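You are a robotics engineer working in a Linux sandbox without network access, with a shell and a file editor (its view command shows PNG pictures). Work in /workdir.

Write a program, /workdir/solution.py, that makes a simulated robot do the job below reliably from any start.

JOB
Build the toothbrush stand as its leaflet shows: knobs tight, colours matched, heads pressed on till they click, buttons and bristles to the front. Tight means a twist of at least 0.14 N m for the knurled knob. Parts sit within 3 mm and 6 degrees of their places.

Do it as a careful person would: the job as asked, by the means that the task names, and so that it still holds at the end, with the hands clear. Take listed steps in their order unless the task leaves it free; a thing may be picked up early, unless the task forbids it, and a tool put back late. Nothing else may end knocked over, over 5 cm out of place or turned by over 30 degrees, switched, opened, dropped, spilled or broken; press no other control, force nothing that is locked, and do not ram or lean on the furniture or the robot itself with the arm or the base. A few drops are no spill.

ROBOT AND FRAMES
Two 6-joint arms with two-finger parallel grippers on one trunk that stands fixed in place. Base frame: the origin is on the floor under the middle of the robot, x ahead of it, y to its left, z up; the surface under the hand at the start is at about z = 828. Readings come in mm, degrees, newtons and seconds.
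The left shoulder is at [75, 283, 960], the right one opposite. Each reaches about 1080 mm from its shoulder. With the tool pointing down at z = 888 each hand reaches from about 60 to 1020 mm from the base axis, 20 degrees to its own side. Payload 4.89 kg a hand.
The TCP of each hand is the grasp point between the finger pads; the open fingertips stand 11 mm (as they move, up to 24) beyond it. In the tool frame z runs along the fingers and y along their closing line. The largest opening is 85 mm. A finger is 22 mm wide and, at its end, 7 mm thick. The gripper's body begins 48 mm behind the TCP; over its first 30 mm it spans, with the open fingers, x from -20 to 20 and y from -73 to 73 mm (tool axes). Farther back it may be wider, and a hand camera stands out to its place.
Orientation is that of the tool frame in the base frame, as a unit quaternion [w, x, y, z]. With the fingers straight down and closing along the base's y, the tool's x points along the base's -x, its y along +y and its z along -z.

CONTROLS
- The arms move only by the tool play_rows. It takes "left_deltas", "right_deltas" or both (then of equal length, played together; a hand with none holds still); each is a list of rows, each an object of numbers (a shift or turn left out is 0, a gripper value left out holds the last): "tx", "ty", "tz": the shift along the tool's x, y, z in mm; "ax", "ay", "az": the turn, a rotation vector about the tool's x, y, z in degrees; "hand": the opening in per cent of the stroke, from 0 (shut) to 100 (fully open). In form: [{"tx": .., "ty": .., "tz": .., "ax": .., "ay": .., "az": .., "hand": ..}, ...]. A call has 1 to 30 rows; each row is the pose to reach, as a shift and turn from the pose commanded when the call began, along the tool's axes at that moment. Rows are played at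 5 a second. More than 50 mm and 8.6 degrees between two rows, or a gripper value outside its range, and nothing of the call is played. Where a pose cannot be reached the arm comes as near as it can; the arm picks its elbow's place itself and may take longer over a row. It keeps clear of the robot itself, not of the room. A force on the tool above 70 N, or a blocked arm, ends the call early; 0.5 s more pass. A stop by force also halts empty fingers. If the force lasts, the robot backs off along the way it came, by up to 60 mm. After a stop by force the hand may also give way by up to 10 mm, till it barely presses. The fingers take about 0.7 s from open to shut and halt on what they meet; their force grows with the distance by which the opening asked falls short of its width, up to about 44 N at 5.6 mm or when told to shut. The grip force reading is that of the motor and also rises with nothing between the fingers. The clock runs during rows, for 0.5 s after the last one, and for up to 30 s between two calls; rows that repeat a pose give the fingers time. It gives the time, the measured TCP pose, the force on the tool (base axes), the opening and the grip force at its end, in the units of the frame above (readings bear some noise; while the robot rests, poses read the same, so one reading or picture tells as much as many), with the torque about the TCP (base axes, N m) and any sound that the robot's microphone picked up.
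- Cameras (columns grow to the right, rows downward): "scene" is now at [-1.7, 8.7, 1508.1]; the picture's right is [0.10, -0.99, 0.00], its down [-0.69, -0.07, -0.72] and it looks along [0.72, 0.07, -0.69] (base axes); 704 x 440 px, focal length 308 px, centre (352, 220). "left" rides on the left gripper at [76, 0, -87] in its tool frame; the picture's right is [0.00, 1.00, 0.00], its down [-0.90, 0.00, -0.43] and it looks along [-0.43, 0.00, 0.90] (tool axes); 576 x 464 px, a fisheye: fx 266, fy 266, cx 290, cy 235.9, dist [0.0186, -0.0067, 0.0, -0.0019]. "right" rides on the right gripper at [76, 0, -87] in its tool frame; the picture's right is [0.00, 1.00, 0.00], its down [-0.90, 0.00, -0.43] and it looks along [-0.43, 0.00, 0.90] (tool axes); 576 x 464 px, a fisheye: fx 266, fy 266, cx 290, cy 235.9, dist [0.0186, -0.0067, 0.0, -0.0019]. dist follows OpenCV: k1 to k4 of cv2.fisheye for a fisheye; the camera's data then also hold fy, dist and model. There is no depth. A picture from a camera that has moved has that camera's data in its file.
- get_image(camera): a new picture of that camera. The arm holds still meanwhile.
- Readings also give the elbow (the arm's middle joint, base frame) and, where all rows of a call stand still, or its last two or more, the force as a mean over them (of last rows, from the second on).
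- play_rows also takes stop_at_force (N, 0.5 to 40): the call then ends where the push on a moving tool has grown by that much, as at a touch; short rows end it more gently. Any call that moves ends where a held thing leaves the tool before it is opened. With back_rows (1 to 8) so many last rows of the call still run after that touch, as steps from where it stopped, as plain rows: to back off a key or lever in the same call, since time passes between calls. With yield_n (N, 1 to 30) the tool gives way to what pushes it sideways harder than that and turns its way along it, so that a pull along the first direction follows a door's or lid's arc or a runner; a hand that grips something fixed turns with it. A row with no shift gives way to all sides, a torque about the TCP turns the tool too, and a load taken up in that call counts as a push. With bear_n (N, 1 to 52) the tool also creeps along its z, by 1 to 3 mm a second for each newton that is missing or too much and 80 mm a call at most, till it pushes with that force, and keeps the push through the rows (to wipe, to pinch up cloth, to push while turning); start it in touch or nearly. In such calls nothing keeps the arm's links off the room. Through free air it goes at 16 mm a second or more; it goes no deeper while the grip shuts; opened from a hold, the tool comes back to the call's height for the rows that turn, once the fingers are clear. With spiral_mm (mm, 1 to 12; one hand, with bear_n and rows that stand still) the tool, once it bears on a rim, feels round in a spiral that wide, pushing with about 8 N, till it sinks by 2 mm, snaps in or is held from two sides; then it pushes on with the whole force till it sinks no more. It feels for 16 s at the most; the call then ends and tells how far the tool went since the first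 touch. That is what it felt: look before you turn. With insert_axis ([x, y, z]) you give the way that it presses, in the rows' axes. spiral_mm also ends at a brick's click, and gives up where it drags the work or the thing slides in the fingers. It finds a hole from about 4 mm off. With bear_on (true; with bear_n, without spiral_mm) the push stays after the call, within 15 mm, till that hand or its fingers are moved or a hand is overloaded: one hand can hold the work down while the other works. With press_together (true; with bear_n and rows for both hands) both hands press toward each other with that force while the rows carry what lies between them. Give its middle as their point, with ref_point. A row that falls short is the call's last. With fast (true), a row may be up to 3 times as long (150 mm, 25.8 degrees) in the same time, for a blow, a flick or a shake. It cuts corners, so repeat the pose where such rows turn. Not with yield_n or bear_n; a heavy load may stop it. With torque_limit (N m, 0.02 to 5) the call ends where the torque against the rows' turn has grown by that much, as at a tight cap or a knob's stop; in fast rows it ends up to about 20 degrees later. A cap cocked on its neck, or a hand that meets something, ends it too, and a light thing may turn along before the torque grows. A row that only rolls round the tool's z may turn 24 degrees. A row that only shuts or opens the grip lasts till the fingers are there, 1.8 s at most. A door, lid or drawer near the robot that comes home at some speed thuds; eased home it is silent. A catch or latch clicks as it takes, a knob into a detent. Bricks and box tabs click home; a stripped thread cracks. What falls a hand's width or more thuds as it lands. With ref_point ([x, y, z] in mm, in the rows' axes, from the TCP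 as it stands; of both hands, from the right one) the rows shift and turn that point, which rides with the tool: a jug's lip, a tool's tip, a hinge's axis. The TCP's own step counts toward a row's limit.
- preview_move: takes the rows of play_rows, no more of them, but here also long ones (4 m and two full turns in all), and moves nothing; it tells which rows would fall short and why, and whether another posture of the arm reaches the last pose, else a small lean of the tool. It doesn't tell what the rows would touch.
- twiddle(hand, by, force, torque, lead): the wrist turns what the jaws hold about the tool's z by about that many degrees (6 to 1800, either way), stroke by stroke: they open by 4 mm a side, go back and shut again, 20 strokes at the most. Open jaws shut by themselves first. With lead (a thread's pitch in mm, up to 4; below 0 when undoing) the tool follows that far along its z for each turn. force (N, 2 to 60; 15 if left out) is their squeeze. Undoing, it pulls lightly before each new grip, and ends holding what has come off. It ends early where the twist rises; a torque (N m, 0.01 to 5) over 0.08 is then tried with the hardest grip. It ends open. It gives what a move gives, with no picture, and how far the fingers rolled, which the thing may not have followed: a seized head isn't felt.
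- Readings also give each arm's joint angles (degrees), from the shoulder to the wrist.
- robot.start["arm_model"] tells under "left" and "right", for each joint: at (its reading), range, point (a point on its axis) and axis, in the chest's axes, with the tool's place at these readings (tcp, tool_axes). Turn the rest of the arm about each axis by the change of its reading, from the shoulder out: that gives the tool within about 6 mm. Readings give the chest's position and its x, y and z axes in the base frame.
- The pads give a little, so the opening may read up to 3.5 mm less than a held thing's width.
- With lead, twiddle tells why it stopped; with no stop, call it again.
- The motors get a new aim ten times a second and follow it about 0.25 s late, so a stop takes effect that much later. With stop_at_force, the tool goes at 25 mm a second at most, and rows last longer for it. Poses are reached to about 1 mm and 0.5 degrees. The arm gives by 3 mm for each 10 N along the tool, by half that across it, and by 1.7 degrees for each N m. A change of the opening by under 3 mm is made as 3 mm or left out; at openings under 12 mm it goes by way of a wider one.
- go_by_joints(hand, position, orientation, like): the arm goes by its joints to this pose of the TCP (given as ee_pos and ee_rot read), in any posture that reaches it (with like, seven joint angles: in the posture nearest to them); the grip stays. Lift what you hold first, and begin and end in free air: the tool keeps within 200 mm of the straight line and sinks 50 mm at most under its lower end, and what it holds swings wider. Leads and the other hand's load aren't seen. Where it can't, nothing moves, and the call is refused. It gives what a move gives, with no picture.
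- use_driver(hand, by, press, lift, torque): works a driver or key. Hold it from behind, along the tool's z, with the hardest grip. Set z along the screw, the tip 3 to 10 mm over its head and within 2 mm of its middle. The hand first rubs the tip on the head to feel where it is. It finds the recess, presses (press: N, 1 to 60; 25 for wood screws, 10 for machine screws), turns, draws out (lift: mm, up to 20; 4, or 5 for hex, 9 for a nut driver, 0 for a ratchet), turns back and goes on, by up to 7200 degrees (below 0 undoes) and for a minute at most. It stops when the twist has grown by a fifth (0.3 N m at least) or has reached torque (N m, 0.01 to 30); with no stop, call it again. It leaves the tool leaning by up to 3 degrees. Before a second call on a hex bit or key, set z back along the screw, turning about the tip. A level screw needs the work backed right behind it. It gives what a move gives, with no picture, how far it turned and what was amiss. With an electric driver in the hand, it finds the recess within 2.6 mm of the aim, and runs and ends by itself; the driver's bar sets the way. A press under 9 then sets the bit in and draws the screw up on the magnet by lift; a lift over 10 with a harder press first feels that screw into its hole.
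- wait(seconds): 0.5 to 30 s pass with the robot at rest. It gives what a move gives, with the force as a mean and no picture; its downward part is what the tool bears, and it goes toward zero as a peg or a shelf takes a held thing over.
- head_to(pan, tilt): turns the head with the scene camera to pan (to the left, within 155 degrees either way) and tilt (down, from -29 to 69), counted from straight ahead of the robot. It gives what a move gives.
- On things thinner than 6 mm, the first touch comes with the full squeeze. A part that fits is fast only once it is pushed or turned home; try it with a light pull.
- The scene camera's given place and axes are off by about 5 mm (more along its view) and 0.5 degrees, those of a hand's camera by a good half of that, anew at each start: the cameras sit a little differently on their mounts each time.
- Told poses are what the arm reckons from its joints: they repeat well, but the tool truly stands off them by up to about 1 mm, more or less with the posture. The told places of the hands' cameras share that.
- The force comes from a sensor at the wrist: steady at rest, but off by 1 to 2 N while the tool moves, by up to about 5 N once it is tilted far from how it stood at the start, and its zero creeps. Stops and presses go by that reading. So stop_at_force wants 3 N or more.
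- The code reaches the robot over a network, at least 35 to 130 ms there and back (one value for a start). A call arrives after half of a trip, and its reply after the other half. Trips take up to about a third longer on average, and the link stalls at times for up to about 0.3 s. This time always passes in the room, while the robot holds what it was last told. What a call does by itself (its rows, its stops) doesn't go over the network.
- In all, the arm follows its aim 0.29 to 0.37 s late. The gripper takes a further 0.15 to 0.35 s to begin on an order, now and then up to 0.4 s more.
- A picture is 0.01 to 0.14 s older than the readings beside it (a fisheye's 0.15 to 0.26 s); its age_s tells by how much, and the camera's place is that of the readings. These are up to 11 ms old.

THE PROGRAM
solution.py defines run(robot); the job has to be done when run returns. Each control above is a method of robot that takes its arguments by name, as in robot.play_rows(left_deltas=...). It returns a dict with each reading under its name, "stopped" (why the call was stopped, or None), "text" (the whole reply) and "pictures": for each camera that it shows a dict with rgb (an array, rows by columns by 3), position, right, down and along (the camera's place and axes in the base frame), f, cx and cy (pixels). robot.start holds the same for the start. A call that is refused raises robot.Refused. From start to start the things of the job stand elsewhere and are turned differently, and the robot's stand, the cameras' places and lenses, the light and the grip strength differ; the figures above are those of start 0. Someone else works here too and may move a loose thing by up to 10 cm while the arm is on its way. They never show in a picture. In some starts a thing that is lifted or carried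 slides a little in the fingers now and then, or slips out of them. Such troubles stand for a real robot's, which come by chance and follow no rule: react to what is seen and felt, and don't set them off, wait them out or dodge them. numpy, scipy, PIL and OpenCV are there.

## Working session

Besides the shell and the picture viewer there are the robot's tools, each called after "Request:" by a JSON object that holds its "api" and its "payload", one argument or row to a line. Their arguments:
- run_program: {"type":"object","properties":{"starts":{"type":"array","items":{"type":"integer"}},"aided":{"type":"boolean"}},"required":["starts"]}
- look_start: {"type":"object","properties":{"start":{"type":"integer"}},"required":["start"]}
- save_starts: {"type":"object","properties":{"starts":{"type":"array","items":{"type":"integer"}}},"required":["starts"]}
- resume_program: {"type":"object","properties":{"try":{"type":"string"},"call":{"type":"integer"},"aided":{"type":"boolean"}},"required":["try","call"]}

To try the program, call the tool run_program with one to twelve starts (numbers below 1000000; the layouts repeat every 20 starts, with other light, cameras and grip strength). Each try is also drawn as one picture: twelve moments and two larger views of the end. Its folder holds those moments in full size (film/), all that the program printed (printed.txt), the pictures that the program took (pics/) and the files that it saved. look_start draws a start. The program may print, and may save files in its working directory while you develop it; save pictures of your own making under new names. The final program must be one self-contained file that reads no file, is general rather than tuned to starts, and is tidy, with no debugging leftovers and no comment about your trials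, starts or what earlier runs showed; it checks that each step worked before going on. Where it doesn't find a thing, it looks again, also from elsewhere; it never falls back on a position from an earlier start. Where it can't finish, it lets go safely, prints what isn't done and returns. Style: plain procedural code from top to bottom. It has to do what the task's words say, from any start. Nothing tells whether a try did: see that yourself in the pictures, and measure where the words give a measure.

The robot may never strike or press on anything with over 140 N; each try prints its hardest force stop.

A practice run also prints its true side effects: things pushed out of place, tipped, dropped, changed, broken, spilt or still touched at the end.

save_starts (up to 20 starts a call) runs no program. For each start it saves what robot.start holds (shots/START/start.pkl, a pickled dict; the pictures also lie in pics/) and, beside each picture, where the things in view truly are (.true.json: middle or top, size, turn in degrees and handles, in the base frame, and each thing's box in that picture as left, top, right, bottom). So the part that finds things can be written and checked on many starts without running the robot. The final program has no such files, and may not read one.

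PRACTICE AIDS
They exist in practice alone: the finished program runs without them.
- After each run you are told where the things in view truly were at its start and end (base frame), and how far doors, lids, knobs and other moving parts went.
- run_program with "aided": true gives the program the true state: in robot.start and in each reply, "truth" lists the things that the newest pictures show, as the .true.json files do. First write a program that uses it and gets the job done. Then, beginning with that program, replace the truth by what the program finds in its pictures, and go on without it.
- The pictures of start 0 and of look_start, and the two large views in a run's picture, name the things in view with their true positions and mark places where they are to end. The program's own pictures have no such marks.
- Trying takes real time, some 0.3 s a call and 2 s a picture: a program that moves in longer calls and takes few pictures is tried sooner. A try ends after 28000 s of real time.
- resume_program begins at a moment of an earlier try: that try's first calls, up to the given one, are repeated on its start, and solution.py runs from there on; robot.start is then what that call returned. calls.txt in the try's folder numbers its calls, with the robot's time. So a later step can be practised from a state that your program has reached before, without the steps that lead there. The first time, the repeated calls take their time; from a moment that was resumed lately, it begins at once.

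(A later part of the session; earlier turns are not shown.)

```bash
cd /workdir && ls && ls runs | tail -12 && wc -l src/*.py src/dev.txt && cat build.sh
```

```text
__pycache__
build.sh
core.py
dev_cal.py
dev_col.py
dev_geo.py
dev_reach.py
dev_truth.py
dev_truth2.py
devlib.py
explib.py
lint.py
mkdrop.py
old
pics
runs
shots
solution.py
src
start0
t_base.py
t_cal.py
t_cl.py
t_d.py
t_data.py
t_det.py
t_fc.py
t_find.py
t_fit.py
t_fit2.py
t_h.py
t_h2.py
t_h3.py
t_h4.py
t_h5.py
t_k.py
t_kn.py
t_leaf.py
t_lp.py
t_ly.py
t_m.py
t_m2.py
t_m3.py
t_mock.py
t_n.py
t_plan.py
t_prof.py
t_rad.py
t_reg.py
t_sp.py
t_tray.py
t_wb.py
t_x.py
v
015_start13
016_start26
016_start29
016_start31
016_start34
017_start33
018_start33
019_start33
020_start40
020_start47
020_start50
020_start53
   128 src/a_head.py
    91 src/b_arm.py
   145 src/c_move.py
   310 src/d_see.py
   126 src/e_world.py
   236 src/f_find.py
   151 src/g_survey.py
   160 src/h_plan.py
   418 src/i_handle.py
    53 src/j_main.py
    30 src/z_data.py
    22 src/z_drop.py
    27 src/z_jam.py
     1 src/z_none.py
   129 src/z_phys.py
    67 src/dev.txt
  2094 total
#!/bin/bash
# build.sh FILES... : joins the parts into solution.py
cd /workdir/src; cat [a-y]_*.py > ../core.py; cat ../core.py "$@" > ../solution.py; python3 -m py_compile ../solution.py
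```

```bash
cd /workdir && cat src/a_head.py src/b_arm.py src/c_move.py
```

```text
"""Builds the toothbrush stand: spacers, rack plate, knobs, handles, heads, beaker.

Lengths are in mm, angles in degrees, forces in N. A pose is [x, y, z, yaw, tilt]: the tool
points down, is tilted about its closing line (towards its camera's side) and then yawed.
"""
import itertools
import re

import cv2
import numpy as np
from scipy.optimize import least_squares
from scipy.spatial.transform import Rotation

# The kit. Places on the base run along it from the middle of its four discs.
BASE_THICK = 22.5
DISCS = (-67.5, -22.5, 22.5, 67.5)
DISC_RADIUS = 18.5
RODS = (-106.0, 106.0)
ROD_HEIGHT = 74.5
RING = 159.0
PLATE_HOLE = 14.2
TRAY_FLOOR = 4.0
TRAY_HALF = (130.0, 100.0)
TRAY_RIM = 18.0
LEAFLET_LEAN = 33.0
SIZE = {  # radius and height
    "spacer": (7.5, 55.0), "knob": (11.0, 18.0), "beaker": (28.0, 85.0),
    "handle": (13.0, 150.0), "head": (6.8, 68.0), "plate": (24.0, 8.0),
}
PROFILE = {  # heights and radii of the coloured bodies
    "handle": ((0, 13.0), (108, 13.0), (129, 9.6)),
    "head": ((0, 6.5), (14, 7.0), (30, 4.9), (42, 3.5), (50, 3.1)),
    "beaker": ((0, 28.0), (85, 28.0)),
}
SEAT = {  # how high a part's foot is set above the base, and how far above that it meets its rod, hole or ring
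    "spacer": (0.0, 74.5), "plate": (55.0, 19.5), "knob": (68.5, 6.0),
    "handle": (0.0, 63.0), "head": (143.0, 7.0), "beaker": (0.0, 5.0),
}
GRASP = {  # the height at which a part is taken, how far beyond the TCP that lies, and its width there
    "spacer": (42.0, 5.0, 16.0), "plate": (10.0, 12.5, 48.0), "knob": (12.0, 15.0, 22.0),
    "handle": (103.0, 5.0, 26.0), "head": (55.0, 1.0, 13.0), "beaker": (68.0, 5.0, 56.0),
}
FALLEN_GRASPS = {"spacer": (42, 30), "knob": (17, 9), "handle": (103, 80, 55), "head": (19,), "beaker": (68, 45)}
TRAVEL = {"head": 13.0, "knob": 5.5}  # how much farther a seated part is pressed or screwed
HOLDERS = {"handle": (17.5, 22.0), "head": (2.5, 16.0)}  # radius and height of what holds them in their tray
COLOURS = ("blue", "pink", "green", "orange")
HUES = {  # middle hue, its tolerance, least saturation
    "blue": (225, 25, 0.40), "pink": (340, 24, 0.16), "green": (112, 40, 0.28),
    "orange": (20, 14, 0.70), "teal": (174, 18, 0.35), "bamboo": (42, 10, 0.33), "wood": (25, 10, 0.22),
    "brown": (35, 19, 0.33), "bristle": (200, 13, 0.35),
}

# The robot.
UPPER_ARM, FOREARM, ARM_OFFSET, WRIST, TOOL = 425.0, 392.2, 134.0, 100.0, 242.0
STROKE = 85.0
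UP = np.array([0.0, 0.0, 1.0])

state = {}


class Trouble(Exception):
    """A step did not work."""


# ---------------------------------------------------------------- geometry

def heading(angle):
    return np.array([np.cos(np.radians(angle)), np.sin(np.radians(angle)), 0.0])


def wrap(angle):
    return (angle + 180.0) % 360.0 - 180.0


def bearing(vector):
    return np.degrees(np.arctan2(vector[1], vector[0]))


def unit(vectors):
    return vectors / (np.linalg.norm(vectors, axis=-1, keepdims=True) + 1e-9)


def yaw_axes(yaw):
    return np.stack([heading(yaw), heading(yaw + 90), UP], 1)


def lying_axes(direction):
    return np.stack([heading(direction + 90), UP, heading(direction)], 1)


def tool_axes(pose):
    c, s = np.cos(np.radians(pose[4])), np.sin(np.radians(pose[4]))
    return yaw_axes(pose[3]) @ np.array([[-c, 0, -s], [0, 1, 0], [s, 0, -c]])


def make_pose(point, yaw, tilt=0.0):
    return np.array([point[0], point[1], point[2], yaw, tilt], float)


def raised(pose, height):
    return pose + np.array([0, 0, height, 0, 0])


def upright(part):
    return part["axes"][2, 2] > 0.95


def middle_of(part):
    return part["at"] + part["axes"][:, 2] * SIZE[part["kind"]][1] / 2


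def turn_over(part):
    part.update(at=2 * middle_of(part) - part["at"], axes=part["axes"] * (1, -1, -1))


def yaw_of(part):
    return bearing(part["axes"][:, 0])


def name_of(part):
    return " ".join(filter(None, (part.get("colour"), part["kind"])))


def on_base(along, height=0.0, across=0.0):
    """A point given in the frame of the stand's base; across is positive towards its back."""
    base = state["base"]
    return base["at"] + yaw_axes(base["yaw"]) @ np.array([along, across, height])


# ---------------------------------------------------------------- arm and room model

def arm_shape(hand, pose):
    """Returns the reach to spare (below 0: out of reach) and balls that cover the arm."""
    axes, shoulder = tool_axes(pose), state["shoulder"][hand]
    side = 1.0 if hand == "left" else -1.0
    wrist = pose[:3] - TOOL * axes[:, 2]
    out = wrist - shoulder
    radius = max(np.hypot(out[0], out[1]), ARM_OFFSET + 1)
    azimuth = np.degrees(np.arctan2(out[1], out[0]) + side * np.arcsin(ARM_OFFSET / radius))
    normal = heading(azimuth + 90)
    link = np.cross(axes[:, 2], normal)
    link /= np.linalg.norm(link)
    knuckle = wrist - WRIST * link
    forearm_end = knuckle + side * ARM_OFFSET * normal
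    span = forearm_end - shoulder
    length = np.linalg.norm(span)
    roll = np.degrees(np.arctan2(link @ axes[:, 1], -link @ axes[:, 0]))
    roll = abs(pose[3] - azimuth + wrap(-roll - pose[3] + azimuth))
    spare = min(UPPER_ARM + FOREARM - 6 - length, length - 250, 5 * (170 - roll))
    foot = min((length ** 2 + UPPER_ARM ** 2 - FOREARM ** 2) / (2 * length), UPPER_ARM)
    elbow = shoulder + (span * foot + np.cross(span, normal) * np.sqrt(UPPER_ARM ** 2 - foot ** 2)) / length
    centres = [wrist, knuckle, (knuckle + forearm_end) / 2]
    centres += [forearm_end + (elbow - forearm_end) * k for k in (0, 0.15, 0.3, 0.45)]
    return spare, np.c_[centres, np.full(len(centres), 52.0)]


def fingertip(opening):
    """How far the fingertips stand beyond the TCP."""
    return np.sqrt(57.15 ** 2 - (opening / 2 - 5.4) ** 2) - 32.6


def gripper_shape(opening):
    """Balls (x, y, z, radius) that cover the gripper, in the tool frame."""
    opening = round(opening)
    if opening not in state["shapes"]:
        half, tip = opening / 2, fingertip(opening)
        knee = np.array([57 + 0.11 * opening, -64 - 0.28 * opening])
        rods = [  # from (y, z), to (y, z), radius, half width
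            ((half + 3.5, tip - 3.5), (half + 3.5, tip - 36), 3.5, 8),
            ((half + 9, tip - 9), (half + 9, tip - 36), 4, 6),
            ((half + 9, tip - 43), (half + 27, tip - 51), 6.5, 9),
            ((half + 27, tip - 51), knee, 6.5, 9),
            ((half + 8, tip - 46), (14, -80), 6, 14),
            (knee, (30, -84), 6.5, 3),
            ((6, -59), (32, -84), 10, 11),
        ]
        balls = []
        for start, end, radius, width in rods:
            count = int(np.hypot(*np.subtract(end, start)) / radius) + 2
            for y, z in np.linspace(start, end, count):
                balls += [(x, s * y, z, radius) for x in (-width, 0, width) for s in (-1, 1)]
        balls += [(x, y, -110, 12) for x in (-27, 0, 27) for y in (-20, 20)]
        balls += [(0, 0, z, 41) for z in (-125, -150, -175, -200)]
        balls += [(-46, y, z, 13) for y in (-9, 9) for z in (-92, -105, -118)]
        balls += [(78, 0, -100, 21), (55, 0, -114, 11)]
        state["shapes"][opening] = np.array(balls, float)
    return state["shapes"][opening]


def block(centre, half, yaw=0.0, corner=0.0, axes=None):
    """An obstacle: a box whose upright edges may be rounded."""
    axes = yaw_axes(yaw) if axes is None else axes
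    return np.r_[centre, axes.ravel(), half, corner]


def post(foot, radius, height, axes=np.eye(3)):
    return block(foot + axes[:, 2] * height / 2, (radius, radius, height / 2), corner=radius, axes=axes)


def distances(points, blocks):
    """Signed distance of each point (columns) from each block (rows)."""
    local = np.abs((points[None] - blocks[:, None, :3]) @ blocks[:, 3:12].reshape(-1, 3, 3))
    corner = blocks[:, None, 15]
    beyond = local - blocks[:, None, 12:15]
    flat = beyond[..., :2] + corner[..., None]
    side = np.linalg.norm(np.maximum(flat, 0), axis=2) + np.minimum(flat.max(2), 0) - corner
    top = beyond[..., 2]
    return np.hypot(np.maximum(side, 0), np.maximum(top, 0)) + np.minimum(np.maximum(side, top), 0)


def clearance(hand, pose, balls, blocks):
    """Returns the reach to spare and the least gap (30 at most) between arm, gripper or load and the blocks."""
    spare, arm = arm_shape(hand, pose)
    centres = pose[:3] + balls[:, :3] @ tool_axes(pose).T
    gap = min(30.0, (distances(arm[:, :3], blocks) - arm[:, 3]).min())
    near = blocks[distances(centres[::7], blocks).min(1) < 130]
    if len(near):
        gap = min(gap, (distances(centres, near) - balls[:, 3]).min())
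    return spare, gap

# ---------------------------------------------------------------- moving

def call(name, **arguments):
    try:
        state["reply"] = getattr(state["robot"], name)(**arguments)
    except state["robot"].Refused as refusal:
        raise Trouble("the robot refused: %s" % refusal)
    if re.search("heard:.*(snap|click)", state["reply"]["text"]):
        state["clicked"] = True
    return state["reply"]


def measured(hand):
    """The TCP's place and the tool's axes, as last read."""
    reply = state["reply"]
    w, x, y, z = reply[hand + "_ee_rot"]
    return np.array(reply[hand + "_ee_pos"], float), Rotation.from_quat([x, y, z, w]).as_matrix()


def pose_of(hand):
    place, axes = measured(hand)
    joints = state["reply"][hand + "_joint angles"]
    rough = (joints[6] - joints[0]) * (1 if hand == "left" else -1)
    yaw = rough + wrap(np.degrees(np.arctan2(-axes[0, 1], axes[1, 1])) - rough)
    return make_pose(place, yaw, np.degrees(np.arctan2(-axes[:, 2] @ heading(yaw), -axes[2, 2])))


def opening_of(hand):
    return float(np.clip(state["reply"][hand + "_opening"], 0, STROKE))


def force_on(hand):
    return np.array(state["reply"][hand + "_contact_force"], float)


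def make_row(shift, turn=(0, 0, 0)):
    return dict(zip(("tx", "ty", "tz", "ax", "ay", "az"), map(float, np.r_[shift, turn])))


def play(hand, rows, **options):
    return call("play_rows", **{hand + "_deltas": rows}, **options)


def play_poses(hand, poses, opening=None, **options):
    """Plays the poses as rows; returns why the arm was stopped, or None."""
    for first in range(0, len(poses), 30):
        place, axes = measured(hand)
        rows = [make_row(axes.T @ (pose[:3] - place),
                         Rotation.from_matrix(axes.T @ tool_axes(pose)).as_rotvec(degrees=True))
                for pose in poses[first:first + 30]]
        if opening is not None:
            rows[0]["hand"] = 100 * opening / STROKE
        if play(hand, rows, **options)["stopped"]:
            return state["reply"]["stopped"]
    return None


def spaced(waypoints, step, turn=8.0):
    """Poses along the waypoints, at most a step or a turn apart."""
    waypoints = np.array(waypoints)
    legs = np.diff(waypoints, axis=0)
    lengths = np.maximum(np.linalg.norm(legs[:, :3], axis=1) / step, np.linalg.norm(legs[:, 3:], axis=1) / turn)
    poses = []
    for start, leg, length in zip(waypoints, legs, lengths):
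        count = int(np.ceil(length))
        poses += [start + leg * k / count for k in range(1, count + 1)]
    return poses or [waypoints[-1]]


def glide(hand, waypoints, opening=None, step=35.0, **options):
    """Moves through the waypoints and comes to rest."""
    start = pose_of(hand)
    poses = [start] + spaced([start] + list(waypoints), step)
    if len(poses) > 3:
        poses[1:-1] = [0.7 * poses[0] + 0.3 * poses[1]] + poses[1:-1] + [0.3 * poses[-2] + 0.7 * poses[-1]]
    stopped = play_poses(hand, poses[1:] + poses[-1:], opening, **options)
    if stopped:
        raise Trouble("the %s hand was stopped: %s" % (hand, stopped))


def shift(hand, by, step=5.0, **options):
    """Shifts the tool in a straight line; returns why it was stopped, or None."""
    by = measured(hand)[1].T @ np.asarray(by, float)
    count = int(np.clip(np.ceil(np.linalg.norm(by) / step), 1, 29))
    rows = [make_row(by * k / count) for k in range(1, count + 1)]
    return play(hand, rows + rows[-1:], **options)["stopped"]


def set_opening(hand, opening):
    """Opens or shuts the fingers; returns the opening reached."""
    play(hand, [{"hand": 100 * opening / STROKE}] * 2)
    return opening_of(hand)


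def carried(hand):
    """Balls that cover what the hand holds."""
    return np.concatenate([np.zeros((0, 4))] + [load_shape(part) for part in state["parts"] if part.get("held") == hand])


def within_reach(hand, pose, spare=15.0):
    """The pose, drawn in towards the shoulder as far as the arm's reach asks."""
    pose = pose.copy()
    inward = state["shoulder"][hand][:2] - pose[:2]
    for _ in range(30):
        if arm_shape(hand, pose)[0] >= spare:
            break
        pose[:2] += 10 * inward / np.linalg.norm(inward)
    return pose


def travel(hand, goal, opening=None):
    """Goes to the goal by a way that keeps arm, gripper and load clear of everything known."""
    start, blocks = pose_of(hand), obstacles()
    load = carried(hand)
    balls = np.r_[gripper_shape(opening_of(hand)), load]
    if opening is not None and abs(opening - opening_of(hand)) > 3:
        balls = np.r_[balls, gripper_shape(opening)]
    ends = [clearance(hand, pose, balls, blocks) for pose in (start, goal)]
    if ends[1][0] < -12:
        raise Trouble("the %s hand cannot reach there" % hand)
    least_spare = min(0.0, ends[0][0], ends[1][0]) - 1
    ways = [[goal]]
    for height in max(start[2], goal[2]) + np.array([0, 25, 50, 80, 120, 160, 220]):
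        above = [within_reach(hand, raised(pose, height - pose[2]), 3) for pose in (start, goal)]
        middle = (above[0] + above[1]) / 2
        middle[:2] += 0.2 * (state["shoulder"][hand][:2] * (1, 0) - middle[:2])
        ways += [above + [goal], [above[0], middle, above[1], goal]]
    best = (-np.inf, None)
    for way in ways:
        worst = np.inf
        for pose in spaced([start] + way, 16, 8):
            spare, gap = clearance(hand, pose, balls, blocks)
            wanted = min([25.0] + [end[1] + 0.15 * np.linalg.norm(pose[:3] - at[:3])
                                   for end, at in zip(ends, (start, goal))])
            worst = min(worst, gap - wanted, -100 if spare < least_spare else np.inf)
            if worst <= best[0]:
                break
        if worst > best[0]:
            best = (worst, way)
        if best[0] > -1:
            break
    if best[0] < -18:
        raise Trouble("no clear way for the %s hand" % hand)
    glide(hand, best[1], opening, 35 if len(load) else 45)
```

```bash
cd /workdir && cat src/d_see.py src/e_world.py
```

```text
# ---------------------------------------------------------------- pictures

def make_view(picture):
    axes = np.stack([picture["right"], picture["down"], picture["along"]], 1)
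    rgb = picture["rgb"].astype(np.float32) / 255
    view = {"rgb": rgb, "told": (np.array(picture["position"], float), axes),
            "focal": np.array([picture["f"], picture.get("fy", picture["f"])]),
            "centre": np.array([picture["cx"], picture["cy"]]),
            "dist": picture["dist"] if picture.get("model") == "fisheye" else None,
            "free": np.ones(rgb.shape[:2], np.float32)}
    return mounted(view, np.zeros(6))


def mounted(view, error):
    """The view with its camera shifted and turned on its mount by the given error."""
    place, axes = view["told"]
    return dict(view, place=place + axes @ error[:3],
                axes=axes @ Rotation.from_rotvec(error[3:], degrees=True).as_matrix())


def project(view, points):
    local = (np.asarray(points) - view["place"]) @ view["axes"]
    if view["dist"] is None:
        scale = 1 / np.maximum(local[..., 2], 1e-3)
    else:
        radius = np.hypot(local[..., 0], local[..., 1]) + 1e-9
        angle = np.minimum(np.arctan2(radius, local[..., 2]), 1.6)
        scale = angle * np.polyval(np.r_[view["dist"][::-1], 1], angle ** 2) / radius
    return view["centre"] + view["focal"] * local[..., :2] * scale[..., None]


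def sample(view, points, layer="rgb"):
    """What the picture, or its layer of a named colour, shows at a grid (rows by columns by 3) of points."""
    if layer not in view:
        view[layer] = shade(view["rgb"], layer).astype(np.float32)
    pixels = project(view, points).astype(np.float32)
    mode = cv2.INTER_CUBIC if layer == "rgb" else cv2.INTER_LINEAR
    return cv2.remap(view[layer], pixels[..., 0], pixels[..., 1], mode)


def cover(view, centres, radii):
    """Marks the pixels that the given balls hide."""
    ranges = np.linalg.norm(centres - view["place"], axis=1)
    for pixel, radius, distance in zip(project(view, centres), radii, ranges):
        if distance > 1.5 * radius:
            size = view["focal"][0] * np.arcsin(radius / distance)
            cv2.circle(view["free"], (int(pixel[0]), int(pixel[1])), int(size + 1), 0.0, -1)


def hand_view(hand, picture):
    view = mounted(make_view(picture), state["mount"][hand])
    view["tool"] = place, axes = measured(hand)
    rows, columns = np.indices(view["free"].shape)
    view["free"][np.hypot(columns - view["centre"][0], rows - view["centre"][1]) > 1.06 * view["focal"][0]] = 0
    balls = gripper_shape(opening_of(hand))
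    balls = balls[balls[:, 0] < 40]
    cover(view, place + balls[:, :3] @ axes.T, balls[:, 3])
    return view


def look(camera):
    picture = state["robot"].get_image(camera=camera)["pictures"][camera]
    return make_view(picture) if camera == "scene" else hand_view(camera, picture)


def level_grid(centre, half_x, half_y, cell):
    """Points of a level plane; rows run along x and columns along y."""
    x, y = np.meshgrid(np.arange(-half_x, half_x + cell / 2, cell),
                       np.arange(-half_y, half_y + cell / 2, cell), indexing="ij")
    return np.stack([x, y, 0 * x], -1) + centre


def shade(rgb, name):
    """From 0 to 1: how well the pixels fit a named colour."""
    hue, saturation, value = np.moveaxis(cv2.cvtColor(np.clip(rgb, 1e-3, 1).astype(np.float32), cv2.COLOR_RGB2HSV), -1, 0)
    if name == "black":
        return np.clip((0.24 - value) / 0.08, 0, 1)
    if name == "grey":
        return np.clip((0.32 - saturation) / 0.1, 0, 1) * np.clip((value - 0.15) / 0.06, 0, 1)
    if name == "white":
        return np.clip((0.30 - saturation) / 0.1, 0, 1) * np.clip((value - 0.40) / 0.15, 0, 1)
    middle, tolerance, least = HUES[name]
    least = least * (1 - 0.3 * np.clip((value - 0.9) / 0.08, 0, 1))  # glare bleaches colours
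    return (np.clip((tolerance - np.abs(wrap(hue - middle))) / 4 + 0.5, 0, 1)
            * np.clip((saturation - least) / 0.1 + 0.5, 0, 1) * np.clip((value - 0.06) / 0.05, 0, 1))


def smooth(layer, sigma):
    return cv2.GaussianBlur(layer.astype(np.float32), (0, 0), sigma)


def match(grid, probes, yaws):
    """Finds a pattern on a level grid. A probe is (layer, along, across); returns place, yaw, mean."""
    cell = grid[1, 0, 0] - grid[0, 0, 0]
    pad = int(max(np.hypot(along, across) for _, along, across in probes) / cell) + 2
    padded = {id(layer): np.pad(layer, pad) for layer, _, _ in probes}
    rows, columns = grid.shape[:2]
    best = (None, 0.0, -np.inf)
    for yaw in yaws:
        total = np.zeros((rows, columns), np.float32)
        for layer, along, across in probes:
            i, j = np.round((along * heading(yaw) + across * heading(yaw + 90))[:2] / cell).astype(int) + pad
            total += padded[id(layer)][i:i + rows, j:j + columns]
        if total.max() / len(probes) > best[2]:
            best = (grid.reshape(-1, 3)[total.argmax()].copy(), float(yaw), total.max() / len(probes))
    return best


# ---------------------------------------------------------------- fitting outlines
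# An outline is a list of strands: (points, tangents, outward, colour inside, colour outside or None).
# Inside, "dark" stands for anything darker than what lies outside, and None for anything unlike it.

EDGE_BLEED = 0.5  # by how much a coloured shape may look swollen or shrunk


def circle(centre, radius, count, axes=np.eye(3)):
    """Points, tangents and outward directions of a circle about the third of the axes."""
    angles = np.arange(count) * 2 * np.pi / count
    outward = np.outer(np.cos(angles), axes[:, 0]) + np.outer(np.sin(angles), axes[:, 1])
    return centre + radius * outward, np.cross(axes[:, 2], outward), outward


def find_edges(view, strand, reach):
    """Looks across a strand for its edge in the picture.

    Returns the directions searched, how far off the edge lies, where it was found and where
    the strand is in sight at all.
    """
    points, tangents, outward, inside, outside = strand
    normals = unit(np.cross(tangents, points - view["place"]))
    normals *= np.sign((normals * outward).sum(1, keepdims=True) + 1e-9)
    step = np.linalg.norm(points - view["place"], axis=1).mean() / view["focal"][0] / 4
    half = int(reach / step) + 1
    steps = np.arange(-half - 14, half + 15) * step
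    grid = points[:, None] + normals[:, None] * steps[None, :, None]
    rgb = cv2.blur(sample(view, grid), (3, 1))
    tried, rows = np.arange(14, 2 * half + 15), np.arange(len(points))[:, None]
    step_over = rgb[:, tried + 5] - rgb[:, tried - 5]
    if inside in ("dark", None):
        contrast = step_over.mean(2) if inside else np.linalg.norm(step_over, axis=2)
        merit = np.ones_like(contrast)
    else:
        within = cv2.blur(shade(rgb, inside).astype(np.float32), (9, 1))
        beyond = 1 - within if outside is None else cv2.blur(shade(rgb, outside).astype(np.float32), (9, 1))
        contrast = np.linalg.norm(step_over, axis=2)
        merit = within[:, tried - 7] * beyond[:, tried + 7]
    best = ((merit * np.minimum(contrast, 0.3)) * (1 - 0.3 * np.abs(steps[tried]) / reach)).argmax(1)[:, None]
    near = best + 14 + np.arange(-9, 10)
    light = np.maximum(rgb, 0) ** 1.6  # the lens blurs light, not pixel values
    change = light[rows, best + 24] - light[rows, best + 4]
    slope = ((light[rows, near + 1] - light[rows, near - 1]) * change).sum(2)
    weight = np.maximum(slope - 0.4 * slope.max(1, keepdims=True), 0) + 1e-9
    in_sight = sample(view, points[None], "free")[0] > 0.5
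    found = in_sight & (merit[rows, best][:, 0] > 0.3) & (contrast[rows, best][:, 0] > 0.04)
    return normals, (weight * steps[near]).sum(1) / weight.sum(1), found, in_sight


def fit_outline(views, outline, at, axes, play, reaches, frame=np.eye(3)):
    """Shifts and turns a thing till outline(view, at, axes) lies on the edges in the views.

    play tells how far it may well shift along, and turn about, the axes of the frame.
    Returns its place, its axes, the share of the outline in sight that fits, and how many points do.
    """
    firmness = 1 / np.maximum(np.r_[play[:3], np.radians(play[3:]), EDGE_BLEED], 1e-4) ** 2
    total = np.zeros(7)
    for reach in reaches:
        rows, misses, pixel, sighted = [], [], [], 0
        for view in views:
            for strand in outline(view, at, axes):
                if len(strand[0]):
                    normals, offsets, found, in_sight = find_edges(view, strand, reach)
                    bleeds = np.full(len(found), strand[3] not in ("dark", None))
                    rows.append(np.c_[normals @ frame, np.cross(strand[0] - at, normals) @ frame, bleeds][found])
                    misses.append(offsets[found])
                    pixel.append(np.linalg.norm(strand[0][found] - view["place"], axis=1) / view["focal"][0])
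                    sighted += in_sight.sum()
        if sum(map(len, misses)) < 6:
            return at, axes, 0.0, 0
        rows, misses, pixel = np.concatenate(rows), np.concatenate(misses), np.concatenate(pixel)
        move = np.zeros(7)
        for scale in (1.0, 0.5, 0.3, 0.2, 0.2):
            weight = 1 / (1 + ((misses - rows @ move) / np.maximum(scale * reach, 0.4 * pixel)) ** 2) / pixel ** 2
            move = np.linalg.solve(rows.T @ (weight[:, None] * rows) + np.diag(firmness),
                                   rows.T @ (weight * misses) - firmness * total)
        total[:6] += move[:6]
        at, axes = at + frame @ move[:3], Rotation.from_rotvec(frame @ move[3:6]).as_matrix() @ axes
    fitting = int((np.abs(misses - rows @ move) < 0.25 + 0.7 * pixel).sum())
    return at, axes, fitting / sighted, fitting


def plate_outline(view, at, axes):
    """The plate's edges: of each wall the upper or the lower one, whichever borders on the background."""
    sides = [((along, side * 24.0, 0), (1, 0, 0), (0, side, 0)) for along in range(-112, 113, 7) for side in (-1, 1)]
    sides += [((side * 120.0, across, 0), (0, 1, 0), (side, 0, 0)) for across in range(-18, 19, 3) for side in (-1, 1)]
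    for along in DISCS:
        rim, tangents, outward = circle(np.array([along, 0, 0]), PLATE_HOLE, 24)
        sides += list(zip(rim, tangents, -outward))
    points, tangents, outward = np.moveaxis(np.array(sides, float), 1, 0) @ axes.T
    hidden = ((view["place"] - at - points) * outward).sum(1) < 0
    return [(at + points[which] + height * axes[:, 2], tangents[which], outward[which], colour, None)
            for which, height, colour in ((hidden, SIZE["plate"][1], "bamboo"), (~hidden, 0, "brown"))]


def stand_outline(view, at, axes):
    """The discs on the base, or the plate once it hides them."""
    if parts_of("plate", placed=True):
        return plate_outline(view, at + SIZE["spacer"][1] * axes[:, 2], axes)
    return [circle(at + along * axes[:, 0], DISC_RADIUS, 48, axes) + (colour, "grey")
            for along, colour in zip(DISCS, state["base"]["colours"])]


def limbs(view, at, axes, profile, lowest):
    """The two edges along which a turned shape bends out of sight."""
    profile, axis, sight = np.array(profile, float), axes[:, 2], view["place"] - at
    heights = np.linspace(lowest + 2, profile[-1, 0] - 2, 20)
    radii = np.interp(heights, *profile.T)
    slopes = np.interp(heights + 0.5, *profile.T) - np.interp(heights - 0.5, *profile.T)
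    aside = sight - (sight @ axis) * axis
    cosine = (radii - slopes * (heights - sight @ axis)) / (np.linalg.norm(aside) + 1e-6)
    shown = np.tile(np.abs(cosine) < 1, 2)
    heights, radii, slopes, cosine = (np.tile(row, 2)[shown, None] for row in (heights, radii, slopes, cosine))
    sides = np.repeat([-1, 1], 20)[shown, None]
    outward = cosine * unit(aside) + sides * np.sqrt(1 - cosine ** 2) * np.cross(axis, unit(aside))
    return at + heights * axis + radii * outward, axis + slopes * outward, outward


def arc(view, at, axes, height, radius, near, way=0):
    """The near or the far part of a circle round a turned shape; outward is along its axis if way is given."""
    points, tangents, outward = circle(at + height * axes[:, 2], radius, 36, axes)
    keep = (((view["place"] - points) * outward).sum(1) > 0) == near
    return points[keep], tangents[keep], (0 * outward + way * axes[:, 2] if way else outward)[keep]


def outline_of(part):
    """The function that gives a part's outline as seen in a view."""
    kind, colour = part["kind"], part.get("colour", "teal")
    radius, height = SIZE[kind]

    def outline(view, at, axes):
        seen = view, at, axes
        if kind == "spacer":
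            top = at + height * axes[:, 2]
            return [circle(top, 7.8, 32, axes) + (None, None), circle(top, 4.0, 16, axes) + ("dark", None)]
        if kind == "knob":
            return [arc(*seen, height, 9.0, False) + ("grey", None)]
        whole = kind != "handle" or part.get("held") or not upright(part)
        strands = [limbs(*seen, PROFILE[kind], 10 * (kind == "handle") if whole else 66) + (colour, None)]
        if kind == "beaker":  # from close by, its glossy sides only mirror what is around
            strands = [] if part.get("held") else strands
            strands += [arc(*seen, height, 25.3, True) + ("dark", None), arc(*seen, height, radius, False) + (colour, None),
                        arc(*seen, 0, radius, True, -1) + (None, None)]
        if kind == "head":
            strands.append(arc(*seen, 1.8, 5.8, True, -1) + (colour, None))
        if kind == "handle":
            strands.append(arc(*seen, 129.2, 9.6, True, 1) + (colour, "grey"))
            strands.append(arc(*seen, 130.6, 9.2, False) + ("grey", None))
            if whole:
                strands.append(arc(*seen, 10.4, radius, True, -1) + ("dark", None))
        return strands

    return plate_outline if kind == "plate" else outline


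# ---------------------------------------------------------------- finding the base

def spot_base(view):
    """Looks for four coloured discs in a row on grey; returns the base or None."""
    grid = level_grid((720, 20, state["table"] + BASE_THICK), 330, 480, 3.0)
    rgb, free = sample(view, grid), sample(view, grid, "free")
    colours = {name: smooth(shade(rgb, name) * free, 2) for name in COLOURS}
    coloured, grey = np.max(list(colours.values()), 0), smooth(shade(rgb, "grey") * free, 1)
    probes = [(coloured, along + dx, dy) for along in DISCS for dx, dy in ((-8, 0), (8, 0), (0, -8), (0, 8))]
    probes += [(grey, along, across) for along in (-100, -45, 0, 45, 100, 140, 180) for across in (-30, 30)]
    at, yaw, score = match(grid, probes, range(0, 360, 2))
    base = {"at": at, "yaw": wrap(yaw)}
    spots = [np.round((at + along * heading(yaw) - grid[0, 0])[:2] / 3).astype(int) for along in DISCS]
    spots = np.clip(spots, 0, np.array(grey.shape) - 1)
    base["colours"] = [max(COLOURS, key=lambda name: colours[name][i, j]) for i, j in spots]
    return base if score > 0.6 and len(set(base["colours"])) == 4 else None


def fit_mount(hand, views):
    """Finds how the camera sits on its mount, and where the base is, from views of the discs."""
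    base, error = dict(state["base"]), state["mount"][hand]
    for reaches in ((8, 4, 2), (3, 1.5)):
        seen = []
        for view in views:
            view = mounted(view, error)
            for along, colour in zip(DISCS, base["colours"]):
                centre, _, _, count = fit_outline(
                    [view], lambda view, at, axes: [circle(at, DISC_RADIUS, 48) + (colour, "grey")],
                    base["at"] + along * heading(base["yaw"]), np.eye(3), (20, 20, 10, 0, 0, 0), reaches)
                if count > 32:
                    seen.append((view, along, project(view, centre)))
        if len(seen) < 2.5 * len(views):
            return False

        def misses(q):
            pixels = [project(mounted(view, q[4:]), q[:3] + along * heading(q[3])) - pixel
                      for view, along, pixel in seen]
            return np.r_[np.ravel(pixels), q[4:7] * 0.1, q[7:] * 1.0]

        fit = least_squares(misses, np.r_[base["at"], base["yaw"], error], loss="soft_l1", f_scale=0.3)
        base["at"], base["yaw"], error = fit.x[:3], fit.x[3], fit.x[4:]
    if np.percentile(np.abs(fit.fun), 90) > 0.7:
        return False
    state["mount"][hand] = error
    state.update(base=base, table=base["at"][2] - BASE_THICK)
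    return True


# ---------------------------------------------------------------- what stands where
# A part is a dict: kind, colour, at (the middle of its foot), axes (x along the stand's row, z its
# own axis) and, as the job goes on: along (its place on the base), held (by which hand), grip,
# lost, fallen, placed (on its seat), fast (pressed home) and done.

def parts_of(kind, **having):
    return [part for part in state["parts"]
            if part["kind"] == kind and all(part.get(key, False) == value for key, value in having.items())]


def part_blocks(part):
    radius, height = SIZE[part["kind"]]
    at, axes = part["at"], part["axes"]
    if part["kind"] == "plate":
        return [block(at + axes[:, 2] * height / 2, (120, radius, height / 2), axes=axes)]
    if part["kind"] == "handle":
        return [post(at, radius, 116, axes), post(at, 11, 130, axes), post(at, 2.5, height, axes)]
    if part["kind"] == "head":
        return [post(at, radius, height, axes), block(at + axes @ (0, -6, 61), (7, 5, 7), axes=axes)]
    return [post(at, radius, height, axes)]


def load_shape(part):
    """Balls that cover a held part, in the tool frame."""
    radius, height = SIZE[part["kind"]]
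    if part["kind"] == "plate":
        points, radius = [(x, y, 4) for x in range(-115, 116, 10) for y in (-19, 0, 19)], 5.0
    else:
        points = [(0, 0, z) for z in np.linspace(0.7 * radius, height - radius, int(height / radius) + 1)]
    offset, axes = part["grip"]
    return np.c_[offset + np.array(points) @ axes.T, np.full(len(points), radius)]


def base_block():
    return block(on_base(36, -BASE_THICK / 2), (162, 45, BASE_THICK / 2), state["base"]["yaw"])


def floor_under(points):
    """The height of the counter, tray floor or base under the points."""
    flat = np.reshape(points, (-1, 3)) * (1, 1, 0) + UP * (state["table"] + 1)
    floor = np.full(len(flat), state["table"])
    supports = [(block(tray["at"], TRAY_HALF + (50,), tray["yaw"]), TRAY_FLOOR) for tray in state["trays"].values()]
    for support, height in supports + [(base_block(), BASE_THICK)]:
        floor[distances(flat, support[None])[0] < 0] = state["table"] + height
    return floor.reshape(np.shape(points)[:-1])


def rim_through(part):
    """The yaw of the tray's rim that the part is wedged on, or None if it stands free."""
    tray = state["trays"]["left"]
    beyond = np.abs((part["at"] - tray["at"]) @ yaw_axes(tray["yaw"]))[:2] - TRAY_HALF
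    if part["kind"] == "spacer" and upright(part) and -6.5 < beyond.max() < 3:
        return tray["yaw"] + 90 * (beyond[0] > beyond[1])
    return None


def other(hand):
    return "right" if hand == "left" else "left"


BEHIND_TRAY = {"left": ((-65, 265), (235, 100, 215)), "right": ((110, 190), (190, 50, 90))}


def obstacles(without=()):
    """What the hands keep clear of: all that is known, and the room behind and beside the trays."""
    table = state["table"]
    blocks = [block((900, 0, table - 200), (520, 1500, 200))]
    if "base" in state:
        blocks += [base_block(), post(on_base(RING), 32, 5)] + [post(on_base(along), 3, ROD_HEIGHT) for along in RODS]
        blocks += [post(on_base(along), 3, 9) for along in DISCS] + state["holders"] + state["busy"]
    for part in state["parts"]:
        if "at" in part and not part.get("held") and not any(part is left_out for left_out in without):
            blocks += part_blocks(part)
    for hand, tray in state["trays"].items():
        axes = yaw_axes(tray["yaw"])
        for centre, half in (((-128, 0), (2, 100, TRAY_RIM)), ((128, 0), (2, 100, TRAY_RIM)),
                             ((0, -98), (130, 2, TRAY_RIM)), ((0, 98), (130, 2, TRAY_RIM)),
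                             ((0, 0), TRAY_HALF + (TRAY_FLOOR,)), ((0, 330), (320, 100, 215)), BEHIND_TRAY[hand]):
            blocks.append(block(tray["at"] + axes[:, :2] @ centre, half, axes=axes))
        if "room" in tray:  # this tray has two pegs and two rests for the plate; the leaflet leans back beside it
            blocks += [post(tray["at"] + axes @ (-90, across, 0), 3.5, TRAY_RIM) for across in (-55, 0)]
            blocks += [block(tray["at"] + axes @ (along, 64, 0), (5, 28, TRAY_RIM), axes=axes) for along in (-70, 70)]
            leaning = axes @ Rotation.from_euler("x", 90 - LEAFLET_LEAN, degrees=True).as_matrix()
            middle = tray["at"] + axes @ (-200 - tray["room"], -130, 0) + leaning @ (0, 148, -90)
            blocks.append(block(middle, (200, 148, 90), axes=leaning))
    return np.array(blocks)


def park(hand):
    travel(hand, make_pose((380, 400 if hand == "left" else -400, state["table"] + 320), 0))


def use(hand):
    """Gets the other hand out of the way."""
    if state["working"] != hand:
        park(other(hand))
        state["working"] = hand


def viewpoint(hand, point, distance, yaw, tilt=0.0):
    """A free pose within reach whose tool points at the point from about that far away."""
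    pose = make_pose(point, yaw, tilt)
    pose[:3] -= distance * tool_axes(pose)[:, 2]
    blocks = obstacles()
    balls = np.r_[gripper_shape(STROKE), carried(hand)]
    for height in range(0, 260, 15):
        tried = within_reach(hand, raised(pose, height), 25)
        if clearance(hand, tried, balls, blocks)[1] > 22:
            break
    return tried


def look_around(hand, point, looks):
    """Views of a point; each look is a yaw (inwards for either hand), a tilt and a distance."""
    use(hand)
    views = []
    for yaw, tilt, distance in looks:
        pose = viewpoint(hand, point, distance, yaw if hand == "left" else -yaw, tilt)
        if arm_shape(hand, pose)[0] > 0:
            travel(hand, pose, None if len(carried(hand)) else STROKE)
            views.append(look(hand))
    if not views:
        raise Trouble("the %s hand cannot look there" % hand)
    return views
```

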